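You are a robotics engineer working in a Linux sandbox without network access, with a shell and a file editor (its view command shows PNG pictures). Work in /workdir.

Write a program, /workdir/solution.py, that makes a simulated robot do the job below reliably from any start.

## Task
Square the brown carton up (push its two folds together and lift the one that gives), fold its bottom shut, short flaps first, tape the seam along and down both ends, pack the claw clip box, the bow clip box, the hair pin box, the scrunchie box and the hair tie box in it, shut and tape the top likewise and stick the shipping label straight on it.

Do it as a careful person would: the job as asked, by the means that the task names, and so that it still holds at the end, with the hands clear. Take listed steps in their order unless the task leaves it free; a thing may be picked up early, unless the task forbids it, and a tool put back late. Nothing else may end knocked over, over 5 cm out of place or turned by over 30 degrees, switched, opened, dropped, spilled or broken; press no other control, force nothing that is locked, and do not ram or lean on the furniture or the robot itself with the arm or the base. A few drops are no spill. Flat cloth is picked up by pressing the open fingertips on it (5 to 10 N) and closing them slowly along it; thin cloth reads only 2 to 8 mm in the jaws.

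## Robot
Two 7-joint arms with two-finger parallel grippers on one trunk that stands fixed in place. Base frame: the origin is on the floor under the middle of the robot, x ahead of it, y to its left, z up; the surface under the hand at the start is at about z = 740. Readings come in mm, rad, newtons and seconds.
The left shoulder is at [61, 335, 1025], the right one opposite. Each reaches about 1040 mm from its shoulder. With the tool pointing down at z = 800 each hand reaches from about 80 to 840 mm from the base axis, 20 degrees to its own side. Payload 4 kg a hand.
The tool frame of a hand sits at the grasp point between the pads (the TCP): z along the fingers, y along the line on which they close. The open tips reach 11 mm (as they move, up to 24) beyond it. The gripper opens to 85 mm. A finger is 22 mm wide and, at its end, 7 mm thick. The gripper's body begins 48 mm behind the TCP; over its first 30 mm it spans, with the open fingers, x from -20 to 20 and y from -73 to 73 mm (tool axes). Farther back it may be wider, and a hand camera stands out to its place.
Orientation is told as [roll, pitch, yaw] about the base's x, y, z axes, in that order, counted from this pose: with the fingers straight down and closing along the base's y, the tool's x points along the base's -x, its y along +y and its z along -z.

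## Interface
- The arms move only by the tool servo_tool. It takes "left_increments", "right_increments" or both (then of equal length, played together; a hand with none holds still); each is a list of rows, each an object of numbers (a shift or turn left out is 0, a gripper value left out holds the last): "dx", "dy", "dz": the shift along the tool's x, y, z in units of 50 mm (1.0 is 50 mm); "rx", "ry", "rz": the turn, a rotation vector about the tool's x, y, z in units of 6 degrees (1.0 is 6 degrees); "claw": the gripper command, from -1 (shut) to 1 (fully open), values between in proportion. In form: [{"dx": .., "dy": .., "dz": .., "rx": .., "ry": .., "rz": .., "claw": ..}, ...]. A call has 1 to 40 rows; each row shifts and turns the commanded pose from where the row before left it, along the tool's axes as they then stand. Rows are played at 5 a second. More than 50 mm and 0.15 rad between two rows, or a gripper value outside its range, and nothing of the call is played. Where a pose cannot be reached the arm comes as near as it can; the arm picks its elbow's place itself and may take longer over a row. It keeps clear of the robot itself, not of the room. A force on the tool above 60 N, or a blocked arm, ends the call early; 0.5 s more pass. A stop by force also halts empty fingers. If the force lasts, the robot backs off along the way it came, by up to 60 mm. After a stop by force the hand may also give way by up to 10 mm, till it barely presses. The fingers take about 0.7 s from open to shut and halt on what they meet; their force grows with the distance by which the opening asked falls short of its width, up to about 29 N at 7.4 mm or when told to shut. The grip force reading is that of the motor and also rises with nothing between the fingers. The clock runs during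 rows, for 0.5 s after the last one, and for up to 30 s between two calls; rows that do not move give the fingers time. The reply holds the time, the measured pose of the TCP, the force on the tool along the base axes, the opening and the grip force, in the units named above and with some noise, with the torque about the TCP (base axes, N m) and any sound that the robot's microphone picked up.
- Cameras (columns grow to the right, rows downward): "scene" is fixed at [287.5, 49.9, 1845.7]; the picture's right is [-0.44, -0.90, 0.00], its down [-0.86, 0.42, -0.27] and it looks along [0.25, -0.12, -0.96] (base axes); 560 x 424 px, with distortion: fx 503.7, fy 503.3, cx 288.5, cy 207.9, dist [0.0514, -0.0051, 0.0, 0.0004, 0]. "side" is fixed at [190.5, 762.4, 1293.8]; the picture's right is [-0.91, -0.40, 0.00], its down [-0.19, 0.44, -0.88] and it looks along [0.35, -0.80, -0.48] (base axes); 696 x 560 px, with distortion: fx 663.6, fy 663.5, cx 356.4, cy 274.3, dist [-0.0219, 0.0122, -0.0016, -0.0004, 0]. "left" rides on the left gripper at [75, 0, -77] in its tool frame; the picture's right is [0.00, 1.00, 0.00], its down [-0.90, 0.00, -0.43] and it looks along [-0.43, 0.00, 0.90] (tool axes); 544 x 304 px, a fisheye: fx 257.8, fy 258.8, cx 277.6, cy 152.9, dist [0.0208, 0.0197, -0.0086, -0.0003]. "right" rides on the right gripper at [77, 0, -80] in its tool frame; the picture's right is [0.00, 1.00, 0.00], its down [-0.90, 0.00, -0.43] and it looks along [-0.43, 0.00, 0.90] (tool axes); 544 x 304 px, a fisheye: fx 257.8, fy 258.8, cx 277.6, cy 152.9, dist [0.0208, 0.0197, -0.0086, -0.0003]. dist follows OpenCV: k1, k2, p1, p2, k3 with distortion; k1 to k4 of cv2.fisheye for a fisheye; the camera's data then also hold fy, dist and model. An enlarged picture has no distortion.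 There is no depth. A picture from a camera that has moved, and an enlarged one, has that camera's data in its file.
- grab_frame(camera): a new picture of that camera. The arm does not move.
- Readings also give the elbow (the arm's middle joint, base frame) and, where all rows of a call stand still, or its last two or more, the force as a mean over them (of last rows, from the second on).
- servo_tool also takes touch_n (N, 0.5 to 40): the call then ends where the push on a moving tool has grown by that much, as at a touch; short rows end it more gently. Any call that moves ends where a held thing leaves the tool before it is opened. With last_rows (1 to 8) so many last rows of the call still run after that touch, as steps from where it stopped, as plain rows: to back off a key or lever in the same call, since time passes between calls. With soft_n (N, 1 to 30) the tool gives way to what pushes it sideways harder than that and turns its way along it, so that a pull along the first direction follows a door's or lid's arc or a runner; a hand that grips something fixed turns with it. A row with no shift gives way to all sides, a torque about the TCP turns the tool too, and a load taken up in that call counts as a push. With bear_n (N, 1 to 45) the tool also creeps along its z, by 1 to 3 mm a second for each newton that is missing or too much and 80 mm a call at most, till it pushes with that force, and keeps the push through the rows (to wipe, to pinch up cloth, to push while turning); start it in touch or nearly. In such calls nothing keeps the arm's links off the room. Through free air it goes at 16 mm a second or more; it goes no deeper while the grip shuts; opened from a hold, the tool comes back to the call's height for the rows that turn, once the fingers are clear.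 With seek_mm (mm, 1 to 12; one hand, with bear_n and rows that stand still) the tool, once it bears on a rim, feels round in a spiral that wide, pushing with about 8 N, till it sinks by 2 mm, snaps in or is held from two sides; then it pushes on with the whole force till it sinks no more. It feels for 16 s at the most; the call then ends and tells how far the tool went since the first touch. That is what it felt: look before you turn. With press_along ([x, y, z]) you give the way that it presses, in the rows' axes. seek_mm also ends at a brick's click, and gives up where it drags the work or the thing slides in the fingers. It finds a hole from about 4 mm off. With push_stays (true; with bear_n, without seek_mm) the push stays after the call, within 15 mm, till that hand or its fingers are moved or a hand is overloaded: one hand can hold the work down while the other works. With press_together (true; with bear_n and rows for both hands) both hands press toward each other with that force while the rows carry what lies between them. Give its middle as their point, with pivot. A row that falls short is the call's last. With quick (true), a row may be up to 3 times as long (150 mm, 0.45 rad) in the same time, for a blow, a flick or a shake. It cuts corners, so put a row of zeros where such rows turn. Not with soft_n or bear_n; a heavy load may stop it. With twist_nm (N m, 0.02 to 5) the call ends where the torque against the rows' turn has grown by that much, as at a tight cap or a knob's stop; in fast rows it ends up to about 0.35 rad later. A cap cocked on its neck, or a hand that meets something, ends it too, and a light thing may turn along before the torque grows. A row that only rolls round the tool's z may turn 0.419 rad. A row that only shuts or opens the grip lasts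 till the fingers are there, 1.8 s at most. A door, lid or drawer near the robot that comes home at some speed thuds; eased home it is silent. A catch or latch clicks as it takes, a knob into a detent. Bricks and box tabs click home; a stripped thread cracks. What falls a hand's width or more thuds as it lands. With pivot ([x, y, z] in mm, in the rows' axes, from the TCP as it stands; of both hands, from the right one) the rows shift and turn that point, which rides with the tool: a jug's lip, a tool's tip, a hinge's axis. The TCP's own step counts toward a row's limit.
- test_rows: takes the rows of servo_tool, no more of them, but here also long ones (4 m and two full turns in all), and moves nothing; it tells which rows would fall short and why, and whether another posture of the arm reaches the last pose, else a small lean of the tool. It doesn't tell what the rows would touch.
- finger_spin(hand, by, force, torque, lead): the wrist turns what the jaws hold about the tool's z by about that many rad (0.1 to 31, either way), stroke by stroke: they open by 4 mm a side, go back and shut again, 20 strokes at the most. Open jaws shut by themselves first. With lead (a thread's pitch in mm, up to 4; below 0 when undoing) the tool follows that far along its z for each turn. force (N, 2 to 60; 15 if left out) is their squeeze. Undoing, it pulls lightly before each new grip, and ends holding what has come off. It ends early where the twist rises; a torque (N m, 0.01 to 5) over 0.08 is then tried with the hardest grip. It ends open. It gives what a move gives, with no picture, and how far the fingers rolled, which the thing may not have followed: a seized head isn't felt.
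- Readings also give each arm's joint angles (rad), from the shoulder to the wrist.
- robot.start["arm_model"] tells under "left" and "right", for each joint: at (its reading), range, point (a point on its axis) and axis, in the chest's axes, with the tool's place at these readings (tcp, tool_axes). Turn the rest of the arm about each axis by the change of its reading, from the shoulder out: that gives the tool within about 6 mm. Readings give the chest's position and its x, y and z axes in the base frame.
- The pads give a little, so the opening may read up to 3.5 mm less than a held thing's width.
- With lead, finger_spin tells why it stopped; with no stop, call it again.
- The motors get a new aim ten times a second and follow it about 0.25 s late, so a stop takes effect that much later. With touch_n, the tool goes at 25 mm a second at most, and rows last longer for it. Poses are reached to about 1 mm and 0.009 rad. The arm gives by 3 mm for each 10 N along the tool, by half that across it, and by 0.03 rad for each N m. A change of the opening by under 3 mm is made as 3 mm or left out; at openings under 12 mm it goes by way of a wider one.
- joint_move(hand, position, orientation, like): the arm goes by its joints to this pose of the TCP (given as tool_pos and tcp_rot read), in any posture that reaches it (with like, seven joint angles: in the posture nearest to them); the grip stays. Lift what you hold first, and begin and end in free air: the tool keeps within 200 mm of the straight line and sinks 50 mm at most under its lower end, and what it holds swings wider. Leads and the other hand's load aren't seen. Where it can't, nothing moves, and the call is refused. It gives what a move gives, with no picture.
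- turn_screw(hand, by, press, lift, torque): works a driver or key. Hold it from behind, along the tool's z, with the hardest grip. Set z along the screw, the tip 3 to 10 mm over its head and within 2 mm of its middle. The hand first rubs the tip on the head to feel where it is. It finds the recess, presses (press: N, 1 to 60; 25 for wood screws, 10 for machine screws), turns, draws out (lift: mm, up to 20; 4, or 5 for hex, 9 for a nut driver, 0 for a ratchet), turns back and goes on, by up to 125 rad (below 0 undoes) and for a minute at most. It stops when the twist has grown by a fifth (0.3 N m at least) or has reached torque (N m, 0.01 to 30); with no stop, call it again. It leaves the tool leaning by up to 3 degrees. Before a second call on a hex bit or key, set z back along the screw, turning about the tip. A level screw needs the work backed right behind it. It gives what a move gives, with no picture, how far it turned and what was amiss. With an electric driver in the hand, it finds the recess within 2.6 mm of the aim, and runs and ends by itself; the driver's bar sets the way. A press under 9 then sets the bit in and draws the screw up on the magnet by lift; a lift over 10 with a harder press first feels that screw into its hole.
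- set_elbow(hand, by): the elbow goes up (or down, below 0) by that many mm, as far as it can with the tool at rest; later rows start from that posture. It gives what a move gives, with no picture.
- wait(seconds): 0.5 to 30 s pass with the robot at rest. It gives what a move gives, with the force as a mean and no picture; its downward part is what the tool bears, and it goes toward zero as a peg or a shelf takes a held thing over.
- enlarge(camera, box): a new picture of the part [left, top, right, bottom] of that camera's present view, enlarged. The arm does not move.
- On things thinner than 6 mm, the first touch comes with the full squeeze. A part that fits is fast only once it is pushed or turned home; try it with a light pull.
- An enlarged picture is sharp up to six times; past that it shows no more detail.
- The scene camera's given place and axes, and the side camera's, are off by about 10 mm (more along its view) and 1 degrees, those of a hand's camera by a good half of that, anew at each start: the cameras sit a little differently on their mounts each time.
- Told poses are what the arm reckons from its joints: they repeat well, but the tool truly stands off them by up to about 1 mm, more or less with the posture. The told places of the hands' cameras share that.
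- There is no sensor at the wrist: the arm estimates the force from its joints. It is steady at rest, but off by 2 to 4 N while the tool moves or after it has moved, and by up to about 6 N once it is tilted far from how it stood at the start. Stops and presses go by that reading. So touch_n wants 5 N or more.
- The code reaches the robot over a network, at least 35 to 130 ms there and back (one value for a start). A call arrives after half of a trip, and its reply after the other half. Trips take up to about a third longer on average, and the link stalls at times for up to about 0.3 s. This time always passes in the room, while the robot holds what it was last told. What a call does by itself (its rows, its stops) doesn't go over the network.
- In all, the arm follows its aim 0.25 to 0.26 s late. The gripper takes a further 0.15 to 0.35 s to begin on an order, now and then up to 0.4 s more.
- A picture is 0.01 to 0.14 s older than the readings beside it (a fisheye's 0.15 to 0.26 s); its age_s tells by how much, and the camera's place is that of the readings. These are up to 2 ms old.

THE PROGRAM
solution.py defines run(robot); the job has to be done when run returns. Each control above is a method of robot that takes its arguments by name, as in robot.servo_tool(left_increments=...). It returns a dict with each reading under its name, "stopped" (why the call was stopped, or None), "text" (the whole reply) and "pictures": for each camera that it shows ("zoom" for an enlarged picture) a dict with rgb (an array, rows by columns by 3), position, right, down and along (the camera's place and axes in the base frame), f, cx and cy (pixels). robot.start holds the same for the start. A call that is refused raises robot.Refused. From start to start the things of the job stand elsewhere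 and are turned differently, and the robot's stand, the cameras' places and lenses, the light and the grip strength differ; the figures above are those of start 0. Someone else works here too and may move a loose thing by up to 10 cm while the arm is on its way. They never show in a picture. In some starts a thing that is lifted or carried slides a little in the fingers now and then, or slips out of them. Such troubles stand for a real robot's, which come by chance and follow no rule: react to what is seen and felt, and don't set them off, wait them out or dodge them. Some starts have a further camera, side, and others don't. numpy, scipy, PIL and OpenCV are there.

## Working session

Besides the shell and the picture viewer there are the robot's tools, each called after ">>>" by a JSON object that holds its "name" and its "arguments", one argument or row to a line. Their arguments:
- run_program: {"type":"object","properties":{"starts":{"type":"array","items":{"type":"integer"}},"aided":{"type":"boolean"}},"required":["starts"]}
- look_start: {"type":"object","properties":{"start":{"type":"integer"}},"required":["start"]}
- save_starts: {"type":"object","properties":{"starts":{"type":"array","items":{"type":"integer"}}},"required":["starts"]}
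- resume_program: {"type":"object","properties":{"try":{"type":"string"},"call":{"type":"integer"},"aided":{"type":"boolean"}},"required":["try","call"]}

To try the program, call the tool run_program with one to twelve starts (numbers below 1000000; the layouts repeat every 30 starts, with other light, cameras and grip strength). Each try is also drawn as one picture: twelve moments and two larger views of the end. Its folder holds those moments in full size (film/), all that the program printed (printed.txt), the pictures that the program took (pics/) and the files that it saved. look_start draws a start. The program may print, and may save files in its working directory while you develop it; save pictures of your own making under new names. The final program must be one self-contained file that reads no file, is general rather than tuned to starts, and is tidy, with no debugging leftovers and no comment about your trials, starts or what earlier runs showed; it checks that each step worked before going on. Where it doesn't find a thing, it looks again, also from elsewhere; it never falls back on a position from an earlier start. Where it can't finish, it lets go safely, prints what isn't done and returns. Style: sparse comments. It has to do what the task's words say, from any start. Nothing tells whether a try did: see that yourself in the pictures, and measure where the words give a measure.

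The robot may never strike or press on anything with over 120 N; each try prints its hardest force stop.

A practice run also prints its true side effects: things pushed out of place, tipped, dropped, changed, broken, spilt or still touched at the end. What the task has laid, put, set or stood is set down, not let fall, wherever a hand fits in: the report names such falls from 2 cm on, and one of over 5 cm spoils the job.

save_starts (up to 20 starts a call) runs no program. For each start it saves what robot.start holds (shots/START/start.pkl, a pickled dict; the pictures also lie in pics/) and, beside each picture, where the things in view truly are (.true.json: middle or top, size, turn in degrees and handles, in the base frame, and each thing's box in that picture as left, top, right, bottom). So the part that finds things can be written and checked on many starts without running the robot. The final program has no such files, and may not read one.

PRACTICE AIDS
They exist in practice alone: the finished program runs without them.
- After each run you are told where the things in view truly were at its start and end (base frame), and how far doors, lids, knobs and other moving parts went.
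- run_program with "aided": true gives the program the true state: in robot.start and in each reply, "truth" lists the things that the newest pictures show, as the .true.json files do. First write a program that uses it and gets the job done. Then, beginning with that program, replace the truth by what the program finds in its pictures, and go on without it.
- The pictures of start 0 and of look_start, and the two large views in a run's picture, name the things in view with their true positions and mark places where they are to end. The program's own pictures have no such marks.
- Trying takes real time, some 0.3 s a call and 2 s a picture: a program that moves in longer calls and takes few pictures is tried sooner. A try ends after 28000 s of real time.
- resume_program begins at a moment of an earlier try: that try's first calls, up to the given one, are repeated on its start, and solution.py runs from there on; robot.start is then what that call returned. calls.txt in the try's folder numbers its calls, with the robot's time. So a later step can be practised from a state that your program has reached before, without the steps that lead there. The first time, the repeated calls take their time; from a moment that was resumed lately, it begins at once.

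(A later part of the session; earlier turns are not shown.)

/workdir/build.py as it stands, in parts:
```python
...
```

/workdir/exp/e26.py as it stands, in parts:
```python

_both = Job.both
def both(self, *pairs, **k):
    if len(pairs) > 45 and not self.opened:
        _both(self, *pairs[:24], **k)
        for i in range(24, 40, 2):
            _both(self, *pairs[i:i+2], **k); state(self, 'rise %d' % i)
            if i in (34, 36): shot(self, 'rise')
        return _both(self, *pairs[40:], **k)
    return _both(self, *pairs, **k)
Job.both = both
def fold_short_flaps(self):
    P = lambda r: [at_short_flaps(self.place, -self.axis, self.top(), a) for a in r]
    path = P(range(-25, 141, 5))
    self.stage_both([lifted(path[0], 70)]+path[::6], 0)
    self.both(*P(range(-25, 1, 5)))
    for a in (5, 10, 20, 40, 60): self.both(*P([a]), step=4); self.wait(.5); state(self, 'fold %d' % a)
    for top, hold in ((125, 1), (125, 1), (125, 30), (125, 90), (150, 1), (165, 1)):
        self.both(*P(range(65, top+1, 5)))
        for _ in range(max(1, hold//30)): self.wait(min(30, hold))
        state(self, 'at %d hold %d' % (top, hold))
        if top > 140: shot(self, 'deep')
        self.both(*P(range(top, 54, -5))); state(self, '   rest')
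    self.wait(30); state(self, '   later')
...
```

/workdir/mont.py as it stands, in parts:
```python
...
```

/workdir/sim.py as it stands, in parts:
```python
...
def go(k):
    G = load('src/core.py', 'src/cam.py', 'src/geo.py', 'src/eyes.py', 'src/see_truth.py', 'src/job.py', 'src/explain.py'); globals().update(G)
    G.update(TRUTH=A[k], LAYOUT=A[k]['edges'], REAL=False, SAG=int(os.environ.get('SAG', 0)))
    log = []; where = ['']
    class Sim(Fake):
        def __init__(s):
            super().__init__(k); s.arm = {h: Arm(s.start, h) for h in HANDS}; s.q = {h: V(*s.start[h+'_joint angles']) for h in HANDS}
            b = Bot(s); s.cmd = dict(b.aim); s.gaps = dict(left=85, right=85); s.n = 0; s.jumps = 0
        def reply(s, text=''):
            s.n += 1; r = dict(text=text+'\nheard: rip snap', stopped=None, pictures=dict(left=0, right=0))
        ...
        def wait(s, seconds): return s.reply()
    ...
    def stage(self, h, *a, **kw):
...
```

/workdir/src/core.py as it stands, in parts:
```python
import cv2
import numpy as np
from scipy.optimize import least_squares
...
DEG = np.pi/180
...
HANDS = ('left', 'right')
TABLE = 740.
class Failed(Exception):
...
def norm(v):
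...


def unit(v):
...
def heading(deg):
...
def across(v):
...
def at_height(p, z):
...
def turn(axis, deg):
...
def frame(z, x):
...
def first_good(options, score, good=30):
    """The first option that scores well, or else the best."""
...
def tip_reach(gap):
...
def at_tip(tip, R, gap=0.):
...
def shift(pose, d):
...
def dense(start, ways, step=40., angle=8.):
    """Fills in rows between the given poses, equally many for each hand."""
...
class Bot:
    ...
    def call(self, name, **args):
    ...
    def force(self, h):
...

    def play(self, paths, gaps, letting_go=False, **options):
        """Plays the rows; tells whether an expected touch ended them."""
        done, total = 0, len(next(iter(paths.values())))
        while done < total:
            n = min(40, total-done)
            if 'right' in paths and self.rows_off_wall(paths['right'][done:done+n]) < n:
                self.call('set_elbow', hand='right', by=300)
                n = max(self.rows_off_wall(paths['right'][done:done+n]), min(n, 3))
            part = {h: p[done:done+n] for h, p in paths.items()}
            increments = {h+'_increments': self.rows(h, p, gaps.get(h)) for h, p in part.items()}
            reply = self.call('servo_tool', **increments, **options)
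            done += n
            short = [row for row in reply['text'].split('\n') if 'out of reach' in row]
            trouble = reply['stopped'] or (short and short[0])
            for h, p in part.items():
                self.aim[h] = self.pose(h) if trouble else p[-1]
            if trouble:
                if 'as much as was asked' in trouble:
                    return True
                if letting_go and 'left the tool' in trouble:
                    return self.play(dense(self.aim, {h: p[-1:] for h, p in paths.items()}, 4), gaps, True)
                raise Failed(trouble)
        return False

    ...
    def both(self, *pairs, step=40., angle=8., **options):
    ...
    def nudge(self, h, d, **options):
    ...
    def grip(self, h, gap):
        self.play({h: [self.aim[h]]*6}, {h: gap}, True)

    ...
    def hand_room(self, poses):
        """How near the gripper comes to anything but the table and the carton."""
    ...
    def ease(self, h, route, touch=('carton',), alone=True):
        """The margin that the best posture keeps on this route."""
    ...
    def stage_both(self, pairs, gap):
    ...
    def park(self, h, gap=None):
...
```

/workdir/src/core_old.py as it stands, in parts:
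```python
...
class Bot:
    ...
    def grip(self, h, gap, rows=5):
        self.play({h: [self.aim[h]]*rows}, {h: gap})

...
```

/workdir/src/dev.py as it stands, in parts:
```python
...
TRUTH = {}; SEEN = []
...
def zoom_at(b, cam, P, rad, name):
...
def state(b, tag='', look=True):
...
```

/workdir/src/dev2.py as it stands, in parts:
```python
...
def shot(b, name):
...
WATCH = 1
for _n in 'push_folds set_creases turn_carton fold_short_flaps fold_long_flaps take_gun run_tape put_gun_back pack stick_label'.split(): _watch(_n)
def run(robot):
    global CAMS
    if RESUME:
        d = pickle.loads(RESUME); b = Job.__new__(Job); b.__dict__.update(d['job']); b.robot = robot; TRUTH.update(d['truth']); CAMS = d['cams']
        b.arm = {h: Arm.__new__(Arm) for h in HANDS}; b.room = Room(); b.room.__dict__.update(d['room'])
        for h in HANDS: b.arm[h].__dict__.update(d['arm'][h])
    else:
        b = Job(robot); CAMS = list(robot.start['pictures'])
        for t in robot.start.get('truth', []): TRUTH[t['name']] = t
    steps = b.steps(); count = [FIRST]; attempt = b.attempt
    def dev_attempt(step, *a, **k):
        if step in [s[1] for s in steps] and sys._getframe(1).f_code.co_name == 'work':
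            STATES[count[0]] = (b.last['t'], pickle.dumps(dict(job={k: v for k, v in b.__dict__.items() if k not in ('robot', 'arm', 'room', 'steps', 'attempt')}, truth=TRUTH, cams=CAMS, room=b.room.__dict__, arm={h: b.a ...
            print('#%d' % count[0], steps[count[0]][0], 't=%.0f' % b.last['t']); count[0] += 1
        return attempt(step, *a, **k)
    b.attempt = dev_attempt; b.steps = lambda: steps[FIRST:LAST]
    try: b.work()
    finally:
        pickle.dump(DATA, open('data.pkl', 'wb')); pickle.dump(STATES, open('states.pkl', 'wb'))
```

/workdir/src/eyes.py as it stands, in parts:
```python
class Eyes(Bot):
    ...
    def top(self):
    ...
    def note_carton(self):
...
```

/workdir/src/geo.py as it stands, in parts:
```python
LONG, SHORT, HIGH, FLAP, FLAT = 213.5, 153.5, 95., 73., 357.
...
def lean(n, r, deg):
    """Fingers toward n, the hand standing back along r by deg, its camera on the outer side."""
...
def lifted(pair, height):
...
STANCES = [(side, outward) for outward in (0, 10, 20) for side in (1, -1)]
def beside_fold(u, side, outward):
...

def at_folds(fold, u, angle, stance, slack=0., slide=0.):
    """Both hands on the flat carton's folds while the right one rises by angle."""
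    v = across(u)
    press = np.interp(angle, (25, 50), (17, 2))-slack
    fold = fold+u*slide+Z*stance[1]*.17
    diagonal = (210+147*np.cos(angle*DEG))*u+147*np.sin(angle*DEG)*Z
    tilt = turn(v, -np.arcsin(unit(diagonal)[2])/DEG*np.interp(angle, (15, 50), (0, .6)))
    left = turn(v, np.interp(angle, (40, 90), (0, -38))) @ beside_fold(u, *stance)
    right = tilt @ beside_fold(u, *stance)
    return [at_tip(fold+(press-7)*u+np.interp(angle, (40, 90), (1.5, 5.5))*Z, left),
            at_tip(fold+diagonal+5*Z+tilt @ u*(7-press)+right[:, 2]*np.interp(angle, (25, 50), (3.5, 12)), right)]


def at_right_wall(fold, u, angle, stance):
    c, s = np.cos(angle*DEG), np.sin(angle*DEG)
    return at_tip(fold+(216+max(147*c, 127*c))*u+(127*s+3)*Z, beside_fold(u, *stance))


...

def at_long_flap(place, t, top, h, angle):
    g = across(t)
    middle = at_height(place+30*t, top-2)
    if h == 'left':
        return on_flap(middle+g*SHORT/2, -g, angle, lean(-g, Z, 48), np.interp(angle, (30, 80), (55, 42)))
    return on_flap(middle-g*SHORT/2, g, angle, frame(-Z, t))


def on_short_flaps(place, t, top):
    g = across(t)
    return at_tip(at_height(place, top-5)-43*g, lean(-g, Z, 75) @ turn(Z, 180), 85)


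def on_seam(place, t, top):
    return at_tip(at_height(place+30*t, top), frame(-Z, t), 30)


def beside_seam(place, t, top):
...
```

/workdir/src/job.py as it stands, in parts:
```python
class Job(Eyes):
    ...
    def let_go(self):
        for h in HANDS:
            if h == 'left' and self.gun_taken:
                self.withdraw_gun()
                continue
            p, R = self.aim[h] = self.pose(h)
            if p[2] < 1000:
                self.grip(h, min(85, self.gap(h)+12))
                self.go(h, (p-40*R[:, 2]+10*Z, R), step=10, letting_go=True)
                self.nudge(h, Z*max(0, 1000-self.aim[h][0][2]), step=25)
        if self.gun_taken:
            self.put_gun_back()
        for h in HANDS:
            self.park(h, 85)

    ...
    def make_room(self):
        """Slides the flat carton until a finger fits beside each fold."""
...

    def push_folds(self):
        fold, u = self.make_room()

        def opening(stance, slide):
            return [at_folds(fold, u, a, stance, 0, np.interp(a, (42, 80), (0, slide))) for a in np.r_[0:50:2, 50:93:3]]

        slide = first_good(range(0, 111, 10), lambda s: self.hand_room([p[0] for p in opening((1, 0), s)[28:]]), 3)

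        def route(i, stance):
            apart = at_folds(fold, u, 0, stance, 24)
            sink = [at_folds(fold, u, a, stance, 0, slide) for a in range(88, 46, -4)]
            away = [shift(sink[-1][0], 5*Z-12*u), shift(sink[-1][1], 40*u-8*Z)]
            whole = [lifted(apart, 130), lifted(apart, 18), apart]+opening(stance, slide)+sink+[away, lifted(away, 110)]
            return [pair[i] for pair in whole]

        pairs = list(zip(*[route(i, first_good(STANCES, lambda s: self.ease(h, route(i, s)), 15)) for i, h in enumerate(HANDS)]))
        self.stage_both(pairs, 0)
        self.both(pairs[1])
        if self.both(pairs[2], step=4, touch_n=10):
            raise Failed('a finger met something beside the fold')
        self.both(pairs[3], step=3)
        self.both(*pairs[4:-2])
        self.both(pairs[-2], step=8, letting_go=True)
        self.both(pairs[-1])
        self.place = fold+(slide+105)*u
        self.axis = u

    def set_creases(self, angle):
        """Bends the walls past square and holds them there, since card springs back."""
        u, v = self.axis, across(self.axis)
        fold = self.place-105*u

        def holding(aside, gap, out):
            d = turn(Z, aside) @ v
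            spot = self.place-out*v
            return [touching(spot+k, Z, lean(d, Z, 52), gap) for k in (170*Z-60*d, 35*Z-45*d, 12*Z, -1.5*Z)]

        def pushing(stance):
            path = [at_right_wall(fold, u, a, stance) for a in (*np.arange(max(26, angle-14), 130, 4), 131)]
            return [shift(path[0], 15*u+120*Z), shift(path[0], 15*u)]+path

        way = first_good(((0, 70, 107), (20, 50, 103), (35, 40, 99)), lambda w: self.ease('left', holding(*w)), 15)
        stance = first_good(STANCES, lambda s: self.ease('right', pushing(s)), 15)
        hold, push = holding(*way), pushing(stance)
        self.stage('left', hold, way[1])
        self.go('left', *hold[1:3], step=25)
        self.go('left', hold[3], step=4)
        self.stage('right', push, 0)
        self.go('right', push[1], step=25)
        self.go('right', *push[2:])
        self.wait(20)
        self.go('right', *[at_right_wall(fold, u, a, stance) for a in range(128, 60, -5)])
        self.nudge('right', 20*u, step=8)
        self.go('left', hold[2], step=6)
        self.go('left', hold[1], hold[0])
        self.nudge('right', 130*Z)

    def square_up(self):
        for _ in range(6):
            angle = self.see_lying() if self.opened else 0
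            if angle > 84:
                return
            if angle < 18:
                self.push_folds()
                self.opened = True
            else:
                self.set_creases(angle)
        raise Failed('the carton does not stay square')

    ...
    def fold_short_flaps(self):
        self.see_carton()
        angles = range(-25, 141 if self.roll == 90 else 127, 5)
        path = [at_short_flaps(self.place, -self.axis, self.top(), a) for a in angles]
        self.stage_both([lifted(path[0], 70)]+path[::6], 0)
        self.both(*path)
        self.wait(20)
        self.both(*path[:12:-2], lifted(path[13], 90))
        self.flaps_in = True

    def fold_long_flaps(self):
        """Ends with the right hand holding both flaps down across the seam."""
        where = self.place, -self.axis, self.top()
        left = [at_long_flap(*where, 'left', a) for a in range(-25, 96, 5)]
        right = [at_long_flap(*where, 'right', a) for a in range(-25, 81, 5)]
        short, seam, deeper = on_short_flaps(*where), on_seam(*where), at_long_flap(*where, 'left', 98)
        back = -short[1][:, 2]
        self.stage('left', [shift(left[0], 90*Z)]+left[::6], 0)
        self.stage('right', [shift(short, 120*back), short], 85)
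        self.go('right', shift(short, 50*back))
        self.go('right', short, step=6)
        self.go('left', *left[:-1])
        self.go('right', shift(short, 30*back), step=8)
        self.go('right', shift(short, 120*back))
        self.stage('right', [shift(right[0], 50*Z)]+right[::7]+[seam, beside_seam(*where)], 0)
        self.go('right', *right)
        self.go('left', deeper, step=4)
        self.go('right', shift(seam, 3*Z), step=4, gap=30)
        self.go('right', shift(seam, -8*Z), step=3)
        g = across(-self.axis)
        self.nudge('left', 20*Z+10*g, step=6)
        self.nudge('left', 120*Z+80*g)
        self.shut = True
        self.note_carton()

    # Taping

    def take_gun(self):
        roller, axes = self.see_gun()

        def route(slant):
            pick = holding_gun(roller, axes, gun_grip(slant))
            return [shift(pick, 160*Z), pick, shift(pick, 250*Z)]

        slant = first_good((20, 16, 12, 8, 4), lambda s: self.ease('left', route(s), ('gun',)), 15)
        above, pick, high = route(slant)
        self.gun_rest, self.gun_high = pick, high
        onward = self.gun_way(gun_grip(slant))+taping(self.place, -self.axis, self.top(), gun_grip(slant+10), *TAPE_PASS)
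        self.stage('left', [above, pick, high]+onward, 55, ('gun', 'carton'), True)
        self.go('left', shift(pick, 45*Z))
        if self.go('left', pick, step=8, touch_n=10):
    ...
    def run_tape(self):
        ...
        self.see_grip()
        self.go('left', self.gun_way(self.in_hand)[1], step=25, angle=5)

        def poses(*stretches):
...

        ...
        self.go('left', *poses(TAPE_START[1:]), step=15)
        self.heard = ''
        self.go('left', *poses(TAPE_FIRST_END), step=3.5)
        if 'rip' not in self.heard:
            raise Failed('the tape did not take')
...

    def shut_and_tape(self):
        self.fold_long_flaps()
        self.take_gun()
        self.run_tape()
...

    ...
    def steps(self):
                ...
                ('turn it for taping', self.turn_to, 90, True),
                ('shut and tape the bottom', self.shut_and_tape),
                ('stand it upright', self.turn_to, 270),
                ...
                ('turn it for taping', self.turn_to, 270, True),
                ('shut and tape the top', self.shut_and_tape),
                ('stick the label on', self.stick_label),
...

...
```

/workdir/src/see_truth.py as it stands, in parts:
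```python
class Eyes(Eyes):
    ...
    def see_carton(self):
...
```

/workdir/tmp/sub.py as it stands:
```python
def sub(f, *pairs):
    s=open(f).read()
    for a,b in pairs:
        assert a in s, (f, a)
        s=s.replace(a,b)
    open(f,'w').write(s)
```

```bash
cd /workdir && cat > tmp/e.py <<'E'
from sub import sub
import re
s=open('src/core.py').read()
s=s.replace("import cv2\n","import re\n\nimport cv2\n")
s=s.replace("def play(self, paths, gaps, letting_go=False, **options):","def play(self, paths, gaps, **options):")
s=s.replace("""                if letting_go and 'left the tool' in trouble:
                    return self.play(dense(self.aim, {h: p[-1:] for h, p in paths.items()}, 4), gaps, True)
""","""                if 'left the tool' in trouble and not any(h+' hand' in trouble for h in self.carrying):
                    row = done-n+int(re.search(r'\\d+', trouble)[0])
                    return self.play(dense(self.aim, {h: p[row-1:] for h, p in paths.items()}), gaps, **options)
""")
s=s.replace("{h: gap}, True)","{h: gap})").replace("        self.heard = ''\n","        self.heard, self.carrying = '', set()\n")
open('src/core.py','w').write(s)
s=open('src/job.py').read()
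s=s.replace(", letting_go=True","")
open('src/job.py','w').write(s)
sub('src/dev2.py',("b = Job.__new__(Job); b.__dict__.update","b = Job.__new__(Job); b.carrying = set(); b.__dict__.update"))
E
PYTHONPATH=tmp python3 tmp/e.py; cat > exp/e27.py <<'E'

def square_up(self):
    fold, u = self.make_room(); v = across(u); self.park('left')
    def pair(tl, tr, press, lift, dz=0):
        L = turn(v, -tl) @ frame(-Z, v); R = turn(v, -tr) @ frame(-Z, v)
        zl, zr = 1.5+7*abs(np.sin(tl*DEG)), 1.5+7*abs(np.sin(tr*DEG))
        return [at_tip(fold+(press-7)*u+zl*Z, L), at_tip(fold+(np.sqrt(357**2-lift**2)+7-press)*u+(zr+lift)*Z, R)]
    def lw():
        self.call('grab_frame', camera='scene'); return TRUTH['brown carton left wall']['now']
    self.stage_both([lifted(pair(0, 0, -7, 0), 130), pair(0, 0, -7, 0)], 0)
    for tl, tr, lift in ((0, 0, 0), (0, 0, 10), (0, 0, 25), (10, 10, 10), (-10, -10, 10), (10, -10, 10), (-10, 10, 10), (25, 25, 10)):
        self.both(lifted(pair(tl, tr, -7, 0), 10), step=15); self.both(pair(tl, tr, -7, 0), step=4)
        self.both(pair(tl, tr, 8, 0), step=3); self.both(pair(tl, tr, 8, lift), step=3); s = ''
        for press in (8, 14, 19, 23):
            self.both(pair(tl, tr, press, lift), step=2); a = lw(); s += ' %.0fN/%.0f:%.1f t%.0f' % (self.force('left') @ -u, self.force('right')[2], a, TRUTH['brown carton']['tilt'])
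            if a > 4: break
        if (tl, tr) in ((0, 0), (25, 25)) and lift == 10:
            zoom_at(self, 'side', fold+5*Z, 40, 'fold%d' % tl)
        self.both(pair(tl, tr, 5, 0), step=3); self.both(pair(tl, tr, -7, 0), step=3)
        print(tl, tr, lift, s, 'rest %.1f' % lw())
        c = TRUTH['brown carton']; u = heading(c['yaw']); v = across(u); fold = at_height(c['centre'], TABLE)-105*u
Job.square_up = square_up
LAST = 2
E
python3 build.py truth add=exp/e27.py resume=044:1
```

```text
/workdir/runs/044_start0 t 54.0
37 54.0 s wait
38 54.0 s grab_frame
```

>>> {"name": "resume_program", "arguments": {
  "try": "044_start0",
  "call": 38,
  "aided": true
}}

```text
start 0: the program ran to its end; ended at 176 s after 129 calls; force stops 0; side effects: ct carton back is still touched; ct gun is still touched; picture: runs/045_start0/film.png
truly, at the start (base frame, mm): brown carton middle [535.0, -16.0, 742.0], turned -103.0 degrees; claw clip box middle [573.0, -518.0, 761.0], turned 158.0 degrees; brown carton inside top [496.0, -7.0, 818.0], turned -103.0 degrees; bow clip box middle [484.0, -477.0, 757.0], turned 153.0 degrees; hair pin box middle [604.0, -458.0, 754.0], turned 154.0 degrees; scrunchie box middle [520.0, -380.0, 761.0], turned 160.0 degrees; hair tie box middle [628.0, -398.0, 758.0], turned 157.0 degrees; shipping label middle [596.0, 381.0, 815.0], turned -107.0 degrees; white order tray middle [556.0, -439.0, 747.0], turned 156.0 degrees; brown carton left wall middle [542.0, 14.0, 748.0], turned to 2.0 degrees (shut 90.0, open 0.0); brown carton left bottom flap middle [464.0, 32.0, 748.0], turned to 0.0 degrees (shut 90.0, open 0.0); blue tape gun middle [596.0, 210.0, 769.0], turned -3.0 degrees; brown carton left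 top flap middle [619.0, -5.0, 748.0], turned to 0.0 degrees (shut 90.0, open 0.0); brown carton front bottom flap middle [453.0, 4.0, 742.0], turned to 0.0 degrees (shut 90.0, open 0.0); brown carton front top flap middle [616.0, -35.0, 742.0], turned to 0.0 degrees (shut 90.0, open 0.0); brown carton right top flap middle [572.0, -209.0, 744.0], turned to -0.0 degrees (shut 90.0, open 0.0)
truly, at the end (base frame, mm): brown carton middle [530.0, -48.0, 745.0], turned -104.0 degrees; claw clip box middle [573.0, -519.0, 761.0], turned 158.0 degrees; brown carton inside top [491.0, -41.0, 822.0], turned -104.0 degrees; bow clip box middle [484.0, -478.0, 757.0], turned 153.0 degrees; hair pin box middle [604.0, -458.0, 754.0], turned 154.0 degrees; scrunchie box middle [520.0, -380.0, 761.0], turned 160.0 degrees; hair tie box middle [628.0, -399.0, 758.0], turned 157.0 degrees; shipping label middle [596.0, 381.0, 815.0], turned -107.0 degrees; brown carton back wall middle [495.0, -194.0, 749.0], turned to 178.0 degrees (shut 90.0, open 0.0); brown carton back bottom flap middle [413.0, -174.0, 749.0], turned to 0.0 degrees (shut 90.0, open 0.0); brown carton back top flap middle [576.0, -214.0, 749.0], turned to 0.0 degrees (shut 90.0, open 0.0); blue tape gun middle [597.0, 214.0, 769.0], turned -3.0 degrees; brown carton left wall middle [538.0, -19.0, 753.0], turned to 2.0 degrees (shut 90.0, open 0.0); brown carton left bottom flap middle [460.0, 0.0, 753.0], turned to 0.0 degrees (shut 90.0, open 0.0); brown carton left top flap middle [615.0, -38.0, 753.0], turned to 0.0 degrees (shut 90.0, open 0.0); brown carton front bottom flap middle [449.0, -28.0, 745.0], turned to 0.0 degrees (shut 90.0, open 0.0)
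truly, parts that move: brown carton left wall turns from 90 (shut) to 0 (open) degrees: 2 at the start, 2 to 5 on the way, 2 at the end; brown carton left bottom flap turns from 90 (shut) to 0 (open) degrees: 0 at the start, 0 to 0 on the way, 0 at the end; brown carton left top flap turns from 90 (shut) to 0 (open) degrees: 0 at the start, 0 to 0 on the way, 0 at the end; brown carton front bottom flap turns from 90 (shut) to 0 (open) degrees: 0 at the start, 0 to 0 on the way, 0 at the end; brown carton front top flap turns from 90 (shut) to 0 (open) degrees: 0 at the start, 0 to 0.4 on the way, 0.3 at the end; brown carton right top flap turns from 90 (shut) to 0 (open) degrees: -0 at the start, -0 to -0 on the way, -0 at the end; brown carton back wall turns from 90 (shut) to 0 (open) degrees: 178 at the start, 175 to 178 on the way, 178 at the end; brown carton back bottom flap turns from 90 (shut) to 0 (open) degrees: 0 at the start, 0 to 0 on the way, 0 at the end
#1 square the carton up t=54
0 0 0  13N/4:2.0 t0 20N/4:2.0 t0 27N/5:2.0 t0 33N/6:2.0 t0 rest 2.0
0 0 10  18N/-3:2.0 t1 26N/-1:2.0 t1 32N/-1:2.0 t1 38N/-1:2.0 t1 rest 2.0
0 0 25  19N/0:2.0 t3 26N/1:2.0 t3 32N/0:2.0 t3 36N/1:2.0 t3 rest 2.0
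10 10 10  14N/-3:2.0 t0 20N/-1:2.0 t1 25N/-1:2.0 t1 29N/-4:2.0 t1 rest 2.0
-10 -10 10  14N/-3:2.0 t1 22N/-2:2.0 t1 27N/-1:2.0 t1 33N/-1:2.1 t1 rest 2.0
10 -10 10  13N/-2:2.0 t1 21N/-1:2.1 t1 27N/-1:5.0 t0 rest 2.0
-10 10 10  15N/-3:2.0 t0 23N/-3:3.1 t1 29N/-2:2.9 t1 33N/-3:2.7 t1 rest 2.0
25 25 10  12N/-4:2.0 t1 17N/-2:2.0 t1 0N/-2:2.0 t0 1N/-1:2.0 t0 rest 2.0
```

```bash
cd /workdir && cat > exp/e27.py <<'E'

def square_up(self):
    fold, u = self.make_room(); v = across(u); self.park('left')
    def pair(t, hl, hr, press, lift):
        L = turn(v, -t) @ frame(-Z, v); R = turn(v, t) @ frame(-Z, v); z = 7*np.sin(t*DEG)
        return [at_tip(fold+(press-7)*u+(z+hl)*Z, L), at_tip(fold+(np.sqrt(357**2-lift**2)+7-press)*u+(z+hr+lift)*Z, R)]
    def lw():
        self.call('grab_frame', camera='scene'); return TRUTH['brown carton left wall']['now']
    self.stage_both([lifted(pair(10, 0, 0, -7, 0), 130), pair(10, 0, 0, -7, 0)], 0)
    for o in ((15, -1.5, -1.5), (15, 0, 0), (15, 1.5, 1.5), (10, -1.5, -1.5), (10, 0, 0), (10, 1.5, 1.5), (10, 3, 3), (10, 0, 3), (10, 3, 0), (6, 0, 0)):
        self.both(lifted(pair(*o, -7, 0), 10), step=15); self.both(pair(*o, -7, 0), step=4); s = 'fz %.0f %.0f' % (self.force('left')[2], self.force('right')[2])
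        self.both(pair(*o, 8, 0), step=3); self.both(pair(*o, 8, 14), step=3)
        for press in (8, 12, 16, 20, 24):
            self.both(pair(*o, press, 14), step=2); a = lw(); s += ' %.0fN/%.0f:%.1f' % (self.force('left') @ -u, self.force('right')[2], a)
            if a > 4: break
        if o in ((15, 0, 0), (10, 3, 3)):
            zoom_at(self, 'side', fold+5*Z, 40, 'fold%d' % o[0])
        self.both(pair(*o, 5, 0), step=3); self.both(pair(*o, -7, 0), step=3)
        print(o, s, 'rest %.1f' % lw())
        c = TRUTH['brown carton']; u = heading(c['yaw']); v = across(u); fold = at_height(c['centre'], TABLE)-105*u
Job.square_up = square_up
LAST = 2
E
python3 build.py truth add=exp/e27.py resume=044:1
```

```text
/workdir/runs/044_start0 t 54.0
37 54.0 s wait
38 54.0 s grab_frame
```

>>> {"name": "resume_program", "arguments": {
  "try": "044_start0",
  "call": 38,
  "aided": true
}}

```text
start 0: the program ran to its end; ended at 202 s after 171 calls; force stops 0; side effects: ct carton back is still touched; picture: runs/046_start0/film.png
truly, at the start (base frame, mm): brown carton middle [535.0, -16.0, 742.0], turned -103.0 degrees; claw clip box middle [573.0, -518.0, 761.0], turned 158.0 degrees; brown carton inside top [496.0, -7.0, 818.0], turned -103.0 degrees; bow clip box middle [484.0, -477.0, 757.0], turned 153.0 degrees; hair pin box middle [604.0, -458.0, 754.0], turned 154.0 degrees; scrunchie box middle [520.0, -380.0, 761.0], turned 160.0 degrees; hair tie box middle [628.0, -398.0, 758.0], turned 157.0 degrees; shipping label middle [596.0, 381.0, 815.0], turned -107.0 degrees; white order tray middle [556.0, -439.0, 747.0], turned 156.0 degrees; brown carton left wall middle [542.0, 14.0, 748.0], turned to 2.0 degrees (shut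 90.0, open 0.0); brown carton left bottom flap middle [464.0, 32.0, 748.0], turned to 0.0 degrees (shut 90.0, open 0.0); blue tape gun middle [596.0, 210.0, 769.0], turned -3.0 degrees; brown carton left top flap middle [619.0, -5.0, 748.0], turned to 0.0 degrees (shut 90.0, open 0.0); brown carton front bottom flap middle [453.0, 4.0, 742.0], turned to 0.0 degrees (shut 90.0, open 0.0); brown carton front top flap middle [616.0, -35.0, 742.0], turned to 0.0 degrees (shut 90.0, open 0.0); brown carton right top flap middle [572.0, -209.0, 744.0], turned to -0.0 degrees (shut 90.0, open 0.0)
truly, at the end (base frame, mm): brown carton middle [531.0, -47.0, 745.0], turned -103.0 degrees; claw clip box middle [573.0, -518.0, 761.0], turned 158.0 degrees; brown carton inside top [492.0, -41.0, 822.0], turned -103.0 degrees; bow clip box middle [484.0, -477.0, 757.0], turned 153.0 degrees; hair pin box middle [604.0, -458.0, 754.0], turned 154.0 degrees; scrunchie box middle [520.0, -380.0, 761.0], turned 160.0 degrees; hair tie box middle [628.0, -398.0, 758.0], turned 157.0 degrees; shipping label middle [596.0, 381.0, 815.0], turned -107.0 degrees; brown carton back wall middle [497.0, -193.0, 749.0], turned to 178.0 degrees (shut 90.0, open 0.0); brown carton right bottom flap middle [412.0, -204.0, 742.0], turned to 0.1 degrees (shut 90.0, open 0.0); brown carton back bottom flap middle [415.0, -174.0, 749.0], turned to 0.1 degrees (shut 90.0, open 0.0); brown carton back top flap middle [579.0, -212.0, 749.0], turned to 0.1 degrees (shut 90.0, open 0.0); blue tape gun middle [596.0, 210.0, 769.0], turned -3.0 degrees; brown carton left wall middle [538.0, -18.0, 753.0], turned to 2.0 degrees (shut 90.0, open 0.0); brown carton left bottom flap middle [460.0, 0.0,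 753.0], turned to 0.0 degrees (shut 90.0, open 0.0); brown carton left top flap middle [616.0, -36.0, 753.0], turned to 0.0 degrees (shut 90.0, open 0.0)
truly, parts that move: brown carton left wall turns from 90 (shut) to 0 (open) degrees: 2 at the start, 2 to 7 on the way, 2 at the end; brown carton left bottom flap turns from 90 (shut) to 0 (open) degrees: 0 at the start, 0 to 0 on the way, 0 at the end; brown carton left top flap turns from 90 (shut) to 0 (open) degrees: 0 at the start, 0 to 0 on the way, 0 at the end; brown carton front bottom flap turns from 90 (shut) to 0 (open) degrees: 0 at the start, 0 to 0.1 on the way, 0.1 at the end; brown carton front top flap turns from 90 (shut) to 0 (open) degrees: 0 at the start, 0 to 0 on the way, 0 at the end; brown carton right top flap turns from 90 (shut) to 0 (open) degrees: -0 at the start, -0 to -0 on the way, -0 at the end; brown carton right bottom flap turns from 90 (shut) to 0 (open) degrees: -0 at the start, -0.1 to 0.1 on the way, 0.1 at the end; brown carton back bottom flap turns from 90 (shut) to 0 (open) degrees: 0 at the start, 0 to 0.1 on the way, 0.1 at the end
#1 square the carton up t=54
(15, -1.5, -1.5) fz 4 3 14N/-5:2.0 19N/-4:2.0 24N/-3:2.0 28N/0:6.4 rest 2.0
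(15, 0, 0) fz 2 -1 13N/-1:2.0 17N/-2:2.0 21N/-1:7.0 rest 2.0
(15, 1.5, 1.5) fz 0 -1 12N/-2:2.0 16N/-2:2.0 22N/-1:2.0 27N/-0:2.1 32N/0:2.1 rest 2.0
(10, -1.5, -1.5) fz 3 2 11N/-2:2.0 16N/-1:2.0 21N/1:2.0 27N/2:6.0 rest 2.0
(10, 0, 0) fz 1 -1 12N/-3:2.0 17N/-1:2.0 22N/-1:2.0 28N/-1:2.1 32N/0:2.1 rest 2.0
(10, 1.5, 1.5) fz 0 1 14N/-1:2.0 18N/-0:2.0 21N/0:2.1 27N/-1:2.1 32N/-1:2.1 rest 2.0
(10, 3, 3) fz 0 -3 1N/-3:2.0 1N/-2:2.0 3N/-2:2.0 2N/-1:2.0 4N/-2:2.0 rest 2.0
(10, 0, 3) fz 2 -0 12N/-4:2.0 17N/-2:2.0 22N/-2:2.1 27N/-1:6.8 rest 2.0
(10, 3, 0) fz 2 2 1N/-2:2.0 2N/-2:2.0 1N/-2:2.0 3N/-3:2.0 2N/-0:2.0 rest 2.0
(6, 0, 0) fz 0 15 0N/-2:2.0 -1N/-1:2.0 1N/-1:2.0 0N/-1:2.0 -0N/-0:2.0 rest 2.0
```

```bash
cd /workdir && python3 mont.py tmp/m.png 3 560 runs/046_start0/fold15.png runs/046_start0/fold10.png runs/045_start0/fold0.png
```

```text
(no output)
```

View /workdir/tmp/m.png

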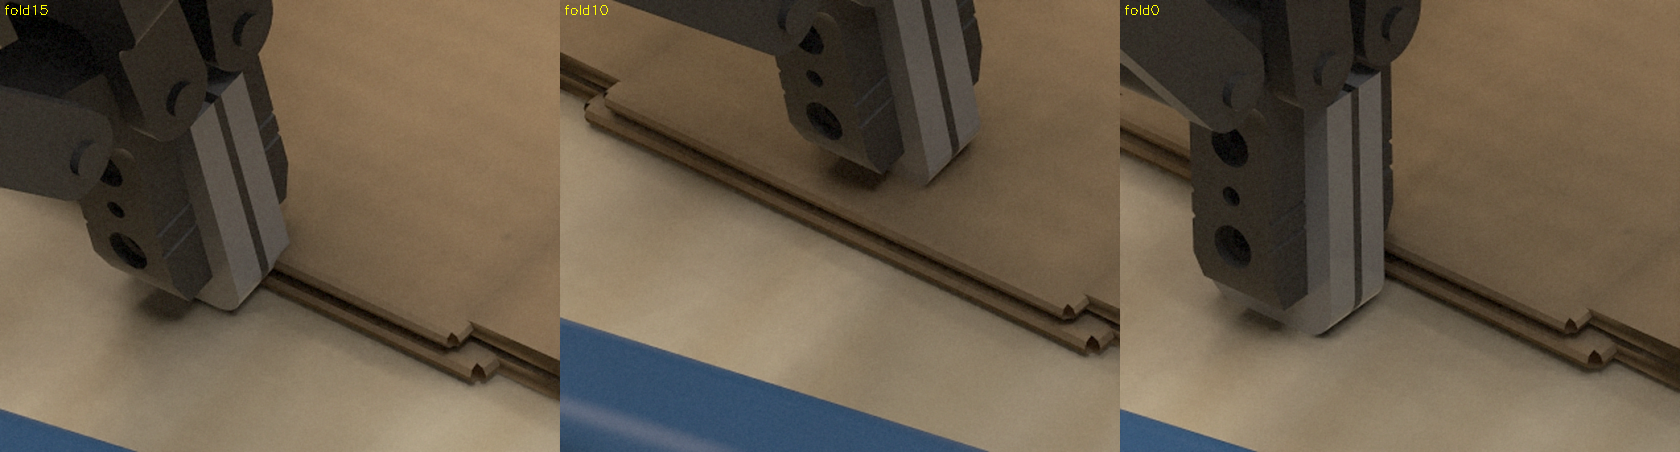

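```bash
cd /workdir && cat > tmp/e.py <<'E'
from sub import sub
s=open('src/geo.py').read()
a=s.index("def at_folds("); b=s.index("def at_right_wall(")
s=s[:a]+'''def at_folds(fold, u, stance, angle, press, height=0.):
    """Both hands on the flat carton's folds while the right one rises by angle.

    They start leaning outward, so that the edges of their tips push between the two layers.
    """
    v, upright = across(u), beside_fold(u, *stance)
    fold = fold+Z*stance[1]*.17
    diagonal = (210+147*np.cos(angle*DEG))*u+147*np.sin(angle*DEG)*Z
    back = np.interp(angle, (60, 90), (15, 38))
    over = turn(v, np.interp(angle, (24, 50, 90), (15, -12, -21)))
    left, right = turn(v, -back) @ upright, over @ upright
    depth = np.interp(angle, (24, 50), (1.5-height, 12))
    return [at_tip(fold+(press-7)*u+(7*np.sin(back*DEG)+np.interp(angle, (24, 50), (height, 1.2)))*Z, left),
            at_tip(fold+diagonal+5*Z+7*over @ u-press*unit(diagonal)+depth*right[:, 2], right)]


'''+s[b:]
open('src/geo.py','w').write(s)
s=open('src/job.py').read()
a=s.index("    def push_folds(self):"); b=s.index("    def set_creases(")
s=s[:a]+'''    def push_folds(self):
        fold, u = self.make_room()

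        def opening(stance, slide):
            angles = [*range(28, 50, 2), *range(50, 93, 3), *range(88, 46, -4)]
            slid = np.maximum.accumulate(np.interp(angles, (42, 80), (0, slide)))
            path = [at_folds(fold+s*u, u, stance, a, np.interp(a, (26, 50), (14, 2))) for a, s in zip(angles, slid)]
            away = [shift(path[-1][0], 5*Z-12*u), shift(path[-1][1], 40*u-8*Z)]
            return path+[away, lifted(away, 110)]

        def route(i, stance):
            return [pair[i] for pair in [at_folds(fold, u, stance, 0, -7, z) for z in (130, 0)]+opening(stance, slide)]

        def both_at(*how):
            return [at_folds(fold, u, stance, *how)[i] for i, stance in enumerate(stances)]

        def span():
            return norm(np.subtract(*[p+R[:, 2]*tip_reach(0) for p, R in map(self.pose, HANDS)]))

        slide = first_good(range(0, 111, 10), lambda s: self.hand_room([p[0] for p in opening((1, 0), s)[15:-2]]), 3)
        stances = [first_good(STANCES, lambda s: self.ease(h, route(i, s)), 15) for i, h in enumerate(HANDS)]
        pairs = list(zip(route(0, stances[0]), route(1, stances[1])))
        self.stage_both(pairs, 0)
        self.both(both_at(0, -7, 18))
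        if self.both(both_at(0, -7, 1.5), step=4, touch_n=9):
            raise Failed('a finger met something beside the fold')
        for height, press in ((-1.2, 26), (0, 30), (-2, 31)):
            self.both(both_at(0, -7, height), both_at(0, 9, height), both_at(6, 9, height), both_at(6, press, height), step=3)
            flat = span()
            self.both(*[both_at(a, np.interp(a, (14, 26), (press, 14)), height) for a in range(7, 27)])
            if span() < flat-4:
                break
            self.both(both_at(10, 9, height), both_at(0, 5, height), step=5)
        else:
            raise Failed('the folds do not give')
        self.opened = True
        self.both(*pairs[2:-2])
        self.both(pairs[-2], step=8)
        self.both(pairs[-1])
        self.place, self.axis = fold+(slide+105)*u, u

'''+s[b:]
s=s.replace("                self.push_folds()\n                self.opened = True\n","                self.push_folds()\n")
open('src/job.py','w').write(s)
s=open('exp/e26.py').read()
s=s[s.index('def fold_short'):]
s='''
_both = Job.both
def both(self, *pairs, **k):
    r = _both(self, *pairs, **k)
    if self.roll == 0 and len(pairs) in (4, 20): state(self, 'span %.1f' % norm(np.subtract(*[p+R[:, 2]*tip_reach(0) for p, R in map(self.pose, HANDS)])))
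    return r
Job.both = both
'''+s
open('exp/e26.py','w').write(s)
E
PYTHONPATH=tmp python3 tmp/e.py; python3 build.py truth add=exp/e26.py resume=044:1
```

```text
/workdir/runs/044_start0 t 54.0
37 54.0 s wait
38 54.0 s grab_frame
```

>>> {"name": "resume_program", "arguments": {
  "try": "044_start0",
  "call": 38,
  "aided": true
}}

```text
start 0: the program ran to its end; ended at 444 s after 121 calls; force stops 0; side effects: none; picture: runs/047_start0/film.png
truly, at the start (base frame, mm): brown carton middle [535.0, -16.0, 742.0], turned -103.0 degrees; claw clip box middle [573.0, -518.0, 761.0], turned 158.0 degrees; brown carton inside top [496.0, -7.0, 818.0], turned -103.0 degrees; bow clip box middle [484.0, -477.0, 757.0], turned 153.0 degrees; hair pin box middle [604.0, -458.0, 754.0], turned 154.0 degrees; scrunchie box middle [520.0, -380.0, 761.0], turned 160.0 degrees; hair tie box middle [628.0, -398.0, 758.0], turned 157.0 degrees; shipping label middle [596.0, 381.0, 815.0], turned -107.0 degrees; white order tray middle [556.0, -439.0, 747.0], turned 156.0 degrees; brown carton left wall middle [542.0, 14.0, 748.0], turned to 2.0 degrees (shut 90.0, open 0.0); brown carton left bottom flap middle [464.0, 32.0, 748.0], turned to 0.0 degrees (shut 90.0, open 0.0); blue tape gun middle [596.0, 210.0, 769.0], turned -3.0 degrees; brown carton left top flap middle [619.0, -5.0, 748.0], turned to 0.0 degrees (shut 90.0, open 0.0); brown carton front bottom flap middle [453.0, 4.0, 742.0], turned to 0.0 degrees (shut 90.0, open 0.0); brown carton front top flap middle [616.0, -35.0, 742.0], turned to 0.0 degrees (shut 90.0, open 0.0); brown carton right top flap middle [572.0, -209.0, 744.0], turned to -0.0 degrees (shut 90.0, open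 0.0)
truly, at the end (base frame, mm): brown carton middle [449.0, -57.0, 861.0], turned -89.0 degrees; claw clip box middle [573.0, -518.0, 761.0], turned 158.0 degrees; brown carton inside top [526.0, -56.0, 901.0], turned -89.0 degrees; bow clip box middle [484.0, -477.0, 757.0], turned 153.0 degrees; hair pin box middle [604.0, -458.0, 754.0], turned 154.0 degrees; scrunchie box middle [520.0, -380.0, 761.0], turned 160.0 degrees; hair tie box middle [628.0, -398.0, 758.0], turned 157.0 degrees; shipping label middle [596.0, 381.0, 815.0], turned -107.0 degrees; brown carton left bottom flap middle [524.0, 10.0, 901.0], turned to 92.8 degrees (shut 90.0, open 0.0); brown carton right bottom flap middle [528.0, -127.0, 901.0], turned to 93.0 degrees (shut 90.0, open 0.0); brown carton front bottom flap middle [449.0, -57.0, 945.0], turned to 0.0 degrees (shut 90.0, open 0.0); brown carton back bottom flap middle [603.0, -60.0, 945.0], turned to 0.0 degrees (shut 90.0, open 0.0); brown carton right wall middle [527.0, -165.0, 861.0], turned to 88.2 degrees (shut 90.0, open 0.0); brown carton left wall middle [525.0, 48.0, 861.0], turned to 88.2 degrees (shut 90.0, open 0.0); brown carton back wall middle [603.0, -60.0, 861.0], turned to 91.8 degrees (shut 90.0, open 0.0); brown carton right top flap middle [527.0, -165.0, 782.0], turned to -0.0 degrees (shut 90.0, open 0.0)
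truly, parts that move: brown carton left wall turns from 90 (shut) to 0 (open) degrees: 2 at the start, 2 to 90.3 on the way, 88.2 at the end; brown carton left bottom flap turns from 90 (shut) to 0 (open) degrees: 0 at the start, 0 to 158.6 on the way, 92.8 at the end; brown carton left top flap turns from 90 (shut) to 0 (open) degrees: 0 at the start, 0 to 0 on the way, -0 at the end; brown carton front bottom flap turns from 90 (shut) to 0 (open) degrees: 0 at the start, 0 to 0 on the way, 0 at the end; brown carton front top flap turns from 90 (shut) to 0 (open) degrees: 0 at the start, 0 to 0.3 on the way, 0.3 at the end; brown carton right top flap turns from 90 (shut) to 0 (open) degrees: -0 at the start, -0 to -0 on the way, -0 at the end; brown carton right bottom flap turns from 90 (shut) to 0 (open) degrees: -0 at the start, -0 to 158.3 on the way, 93 at the end; brown carton back bottom flap turns from 90 (shut) to 0 (open) degrees: 0 at the start, 0 to 0 on the way, 0 at the end
#1 square the carton up t=54
    stage left margin 9
span 371.0 t=76 l[5,30,10] r[-8,-33,2] bw=173 lw=7 | c[543,-7,742] y-104 t0
span 362.0 t=80 l[9,23,4] r[-3,-20,7] bw=153 lw=27 | c[541,-10,742] y-104 t0
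push_folds t=92 l[0,-1,1] r[1,-1,-2] bw=148 lw=32 rw=32 | c[528,-53,742] y-103 t0
set_creases t=153 l[-1,-2,1] r[0,0,-2] bw=92 lw=88 rw=88 | c[530,-52,742] y-104 t0
#2 turn it bottom up t=159
    carton off [0. 1. 0.] 0.0
turn_carton t=207 l[0,1,0] r[1,-1,-2] bw=90 lw=90 rw=90 | c[449,-59,861] y-90 t90
#3 fold the short bottom flaps t=207
fold 5 t=228 l[1,1,1] r[4,-3,-1] bw=91 lbf=5 lw=89 rbf=5 rw=89 | c[448,-58,862] y-90 t90
fold 10 t=230 l[0,4,0] r[2,-3,0] bw=91 lbf=10 lw=89 rbf=10 rw=89 | c[449,-58,863] y-90 t90
fold 20 t=232 l[1,3,0] r[1,-5,-2] bw=91 lbf=19 lw=89 rbf=19 rw=89 | c[449,-58,865] y-90 t90
fold 40 t=235 l[2,5,1] r[1,-5,0] bw=91 lbf=40 lw=89 rbf=37 rw=89 | c[449,-57,861] y-90 t90
fold 60 t=238 l[-1,3,2] r[2,-3,2] bw=91 lbf=58 lw=89 rbf=57 rw=89 | c[449,-57,861] y-90 t90
at 125 hold 1 t=243 l[0,0,5] r[4,0,4] bw=91 lbf=119 lw=89 rbf=121 rw=89 | c[449,-57,861] y-90 t90
   rest t=247 l[0,-1,0] r[3,0,-2] bw=91 lbf=66 lw=89 rbf=66 rw=89 | c[448,-57,861] y-90 t90
at 125 hold 1 t=251 l[1,0,3] r[1,1,3] bw=91 lbf=121 lw=89 rbf=123 rw=89 | c[448,-57,861] y-90 t90
   rest t=255 l[0,-1,1] r[2,0,0] bw=91 lbf=70 lw=89 rbf=71 rw=89 | c[448,-57,861] y-90 t90
at 125 hold 30 t=289 l[2,0,4] r[4,0,1] bw=91 lbf=121 lw=89 rbf=122 rw=89 | c[448,-57,861] y-90 t90
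   rest t=292 l[0,-2,0] r[1,1,-2] bw=91 lbf=73 lw=89 rbf=73 rw=89 | c[448,-57,861] y-90 t90
at 125 hold 90 t=387 l[0,1,4] r[2,1,1] bw=91 lbf=122 lw=89 rbf=122 rw=89 | c[448,-57,861] y-90 t90
   rest t=391 l[1,-2,0] r[2,0,-1] bw=91 lbf=73 lw=89 rbf=74 rw=89 | c[448,-57,861] y-90 t90
at 150 hold 1 t=396 l[1,-4,4] r[0,2,-1] bw=92 lbf=147 lw=88 rbf=149 rw=88 | c[449,-57,861] y-89 t90
   rest t=401 l[2,-1,-1] r[2,-1,-1] bw=92 lbf=84 lw=88 rbf=85 rw=88 | c[449,-57,861] y-89 t90
at 165 hold 1 t=408 l[1,-7,5] r[3,8,4] bw=92 lbf=159 lw=88 rbf=158 rw=88 | c[449,-57,861] y-89 t90
   rest t=413 l[0,-3,0] r[2,0,-2] bw=92 lbf=93 lw=88 rbf=93 rw=88 | c[449,-57,861] y-89 t90
   later t=444 l[0,-2,0] r[2,0,-2] bw=92 lbf=93 lw=88 rbf=93 rw=88 | c[449,-57,861] y-89 t90
```

```bash
cd /workdir && cat > tmp/e.py <<'E'
from sub import sub
s=open('src/geo.py').read()
a=s.index("def at_long_flap("); b=s.index("def on_short_flaps(")
s=s[:a]+'''def on_long_flap(place, t, top, h, angle, slope):
    """Bears on the flap's free edge, toward its hinge, so that the carton doesn't slide away."""
    side = 1 if h == 'left' else -1
    out, c, s = side*across(t), np.cos(angle*DEG), np.sin(angle*DEG)
    hinge = at_height(place+65*side*t+out*SHORT/2, top-1)
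    edge = hinge+np.interp(angle, (0, 20, 45), (67, 68, 71))*(Z*c-out*s)+2*(out*c+Z*s)
    return at_tip(edge, lean(-out, Z, slope))


'''+s[b:]
s=s.replace("at_tip(at_height(place+30*t, top), frame(-Z, t), 30)","at_tip(at_height(place+30*t, top), frame(-Z, t), 50)")
open('src/geo.py','w').write(s)
s=open('src/job.py').read()
a=s.index("    def fold_long_flaps(self):"); b=s.index("    # Taping")
s=s[:a]+'''    def fold_long_flaps(self):
        """Creases them one by one; the short flaps are held down till the first lies over them."""
        self.see_carton()
        where = self.place, -self.axis, self.top()
        short = on_short_flaps(*where)
        holding = [shift(short, -d*short[1][:, 2]) for d in (130, 45, 0)]

        def route(h, slope):
            path = [on_long_flap(*where, h, a, slope) for a in range(0, 97, 3)]
            return [shift(path[0], 70*Z), shift(path[0], 15*Z)]+path

        for h in HANDS:
            path = route(h, first_good((72, 80, 88), lambda slope: self.ease(h, route(h, slope)[::4]), 15))
            self.stage(h, path[::2], 0)
            if h == 'left':
                self.stage('right', holding, 85)
                self.go('right', holding[1])
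                self.go('right', holding[2], step=6)
            self.go(h, path[1])
            self.go(h, *path[2:21], step=4)
            if h == 'left':
                self.go('right', holding[1], step=10)
                self.go('right', holding[0])
                self.nudge('right', 60*across(self.axis)+20*Z)
            self.go(h, *path[21:])
            self.wait(6)
            self.go(h, *path[:14:-2])
            self.nudge(h, 110*Z)
        self.flaps_creased = True

    def hold_seam(self):
        self.see_carton()
        where = self.place, -self.axis, self.top()
        seam = on_seam(*where)
        self.stage('right', [shift(seam, 110*Z), seam, beside_seam(*where)], 50)
        self.go('right', shift(seam, 60*Z))
        self.go('right', shift(seam, -7*Z), step=4)
        self.shut = True
        self.note_carton()

'''+s[b:]
s=s.replace("        self.fold_long_flaps()\n        self.take_gun()","        self.hold_seam()\n        self.take_gun()")
s=s.replace("                ('shut and tape the bottom'","                ('fold the long bottom flaps', self.fold_long_flaps),\n                ('tape the bottom'")
s=s.replace("                ('shut and tape the top'","                ('fold the long top flaps', self.fold_long_flaps),\n                ('tape the top'")
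s=s.replace("shut_and_tape","tape_seam").replace("range(-25, 141 if self.roll == 90 else 127, 5)","range(-25, 151 if self.roll == 90 else 127, 5)").replace("        self.wait(20)\n        self.both(*path[:12:-2]","        self.wait(12)\n        self.both(*path[:12:-2]")
open('src/job.py','w').write(s)
sub('src/dev2.py',("fold_long_flaps take_gun","fold_long_flaps hold_seam take_gun"))
open('exp/e28.py','w').write('''
_go = Job.go
def go(self, h, *poses, **k):
    r = _go(self, h, *poses, **k)
    if sys._getframe(1).f_code.co_name == 'fold_long_flaps' and len(poses) > 10: state(self, '  %s %d' % (h, len(poses))); shot(self, 'long')
    return r
Job.go = go
_ssf = at_short_flaps
def at_short_flaps(p, t, top, a): return _ssf(p, t, top, min(a, 125))
''')
E
PYTHONPATH=tmp python3 tmp/e.py; python3 sim.py 0 11; python3 build.py truth add=exp/e28.py resume=047:3
```

```text
 0 FAIL the folds do not give calls 55 jumps 0 spot [530. -45.] 40 push_folds0:l:7:[8 gun roll/ball10 @3/45]
11 FAIL the folds do not give calls 55 jumps 1 spot [545. -25.] 40 push_folds0:l:6:[7 gun roll/ball10 @4/45]
/workdir/runs/047_start0 t 206.7
99 206.7 s grab_frame
100 206.8 s grab_frame
101 206.8 s enlarge
```

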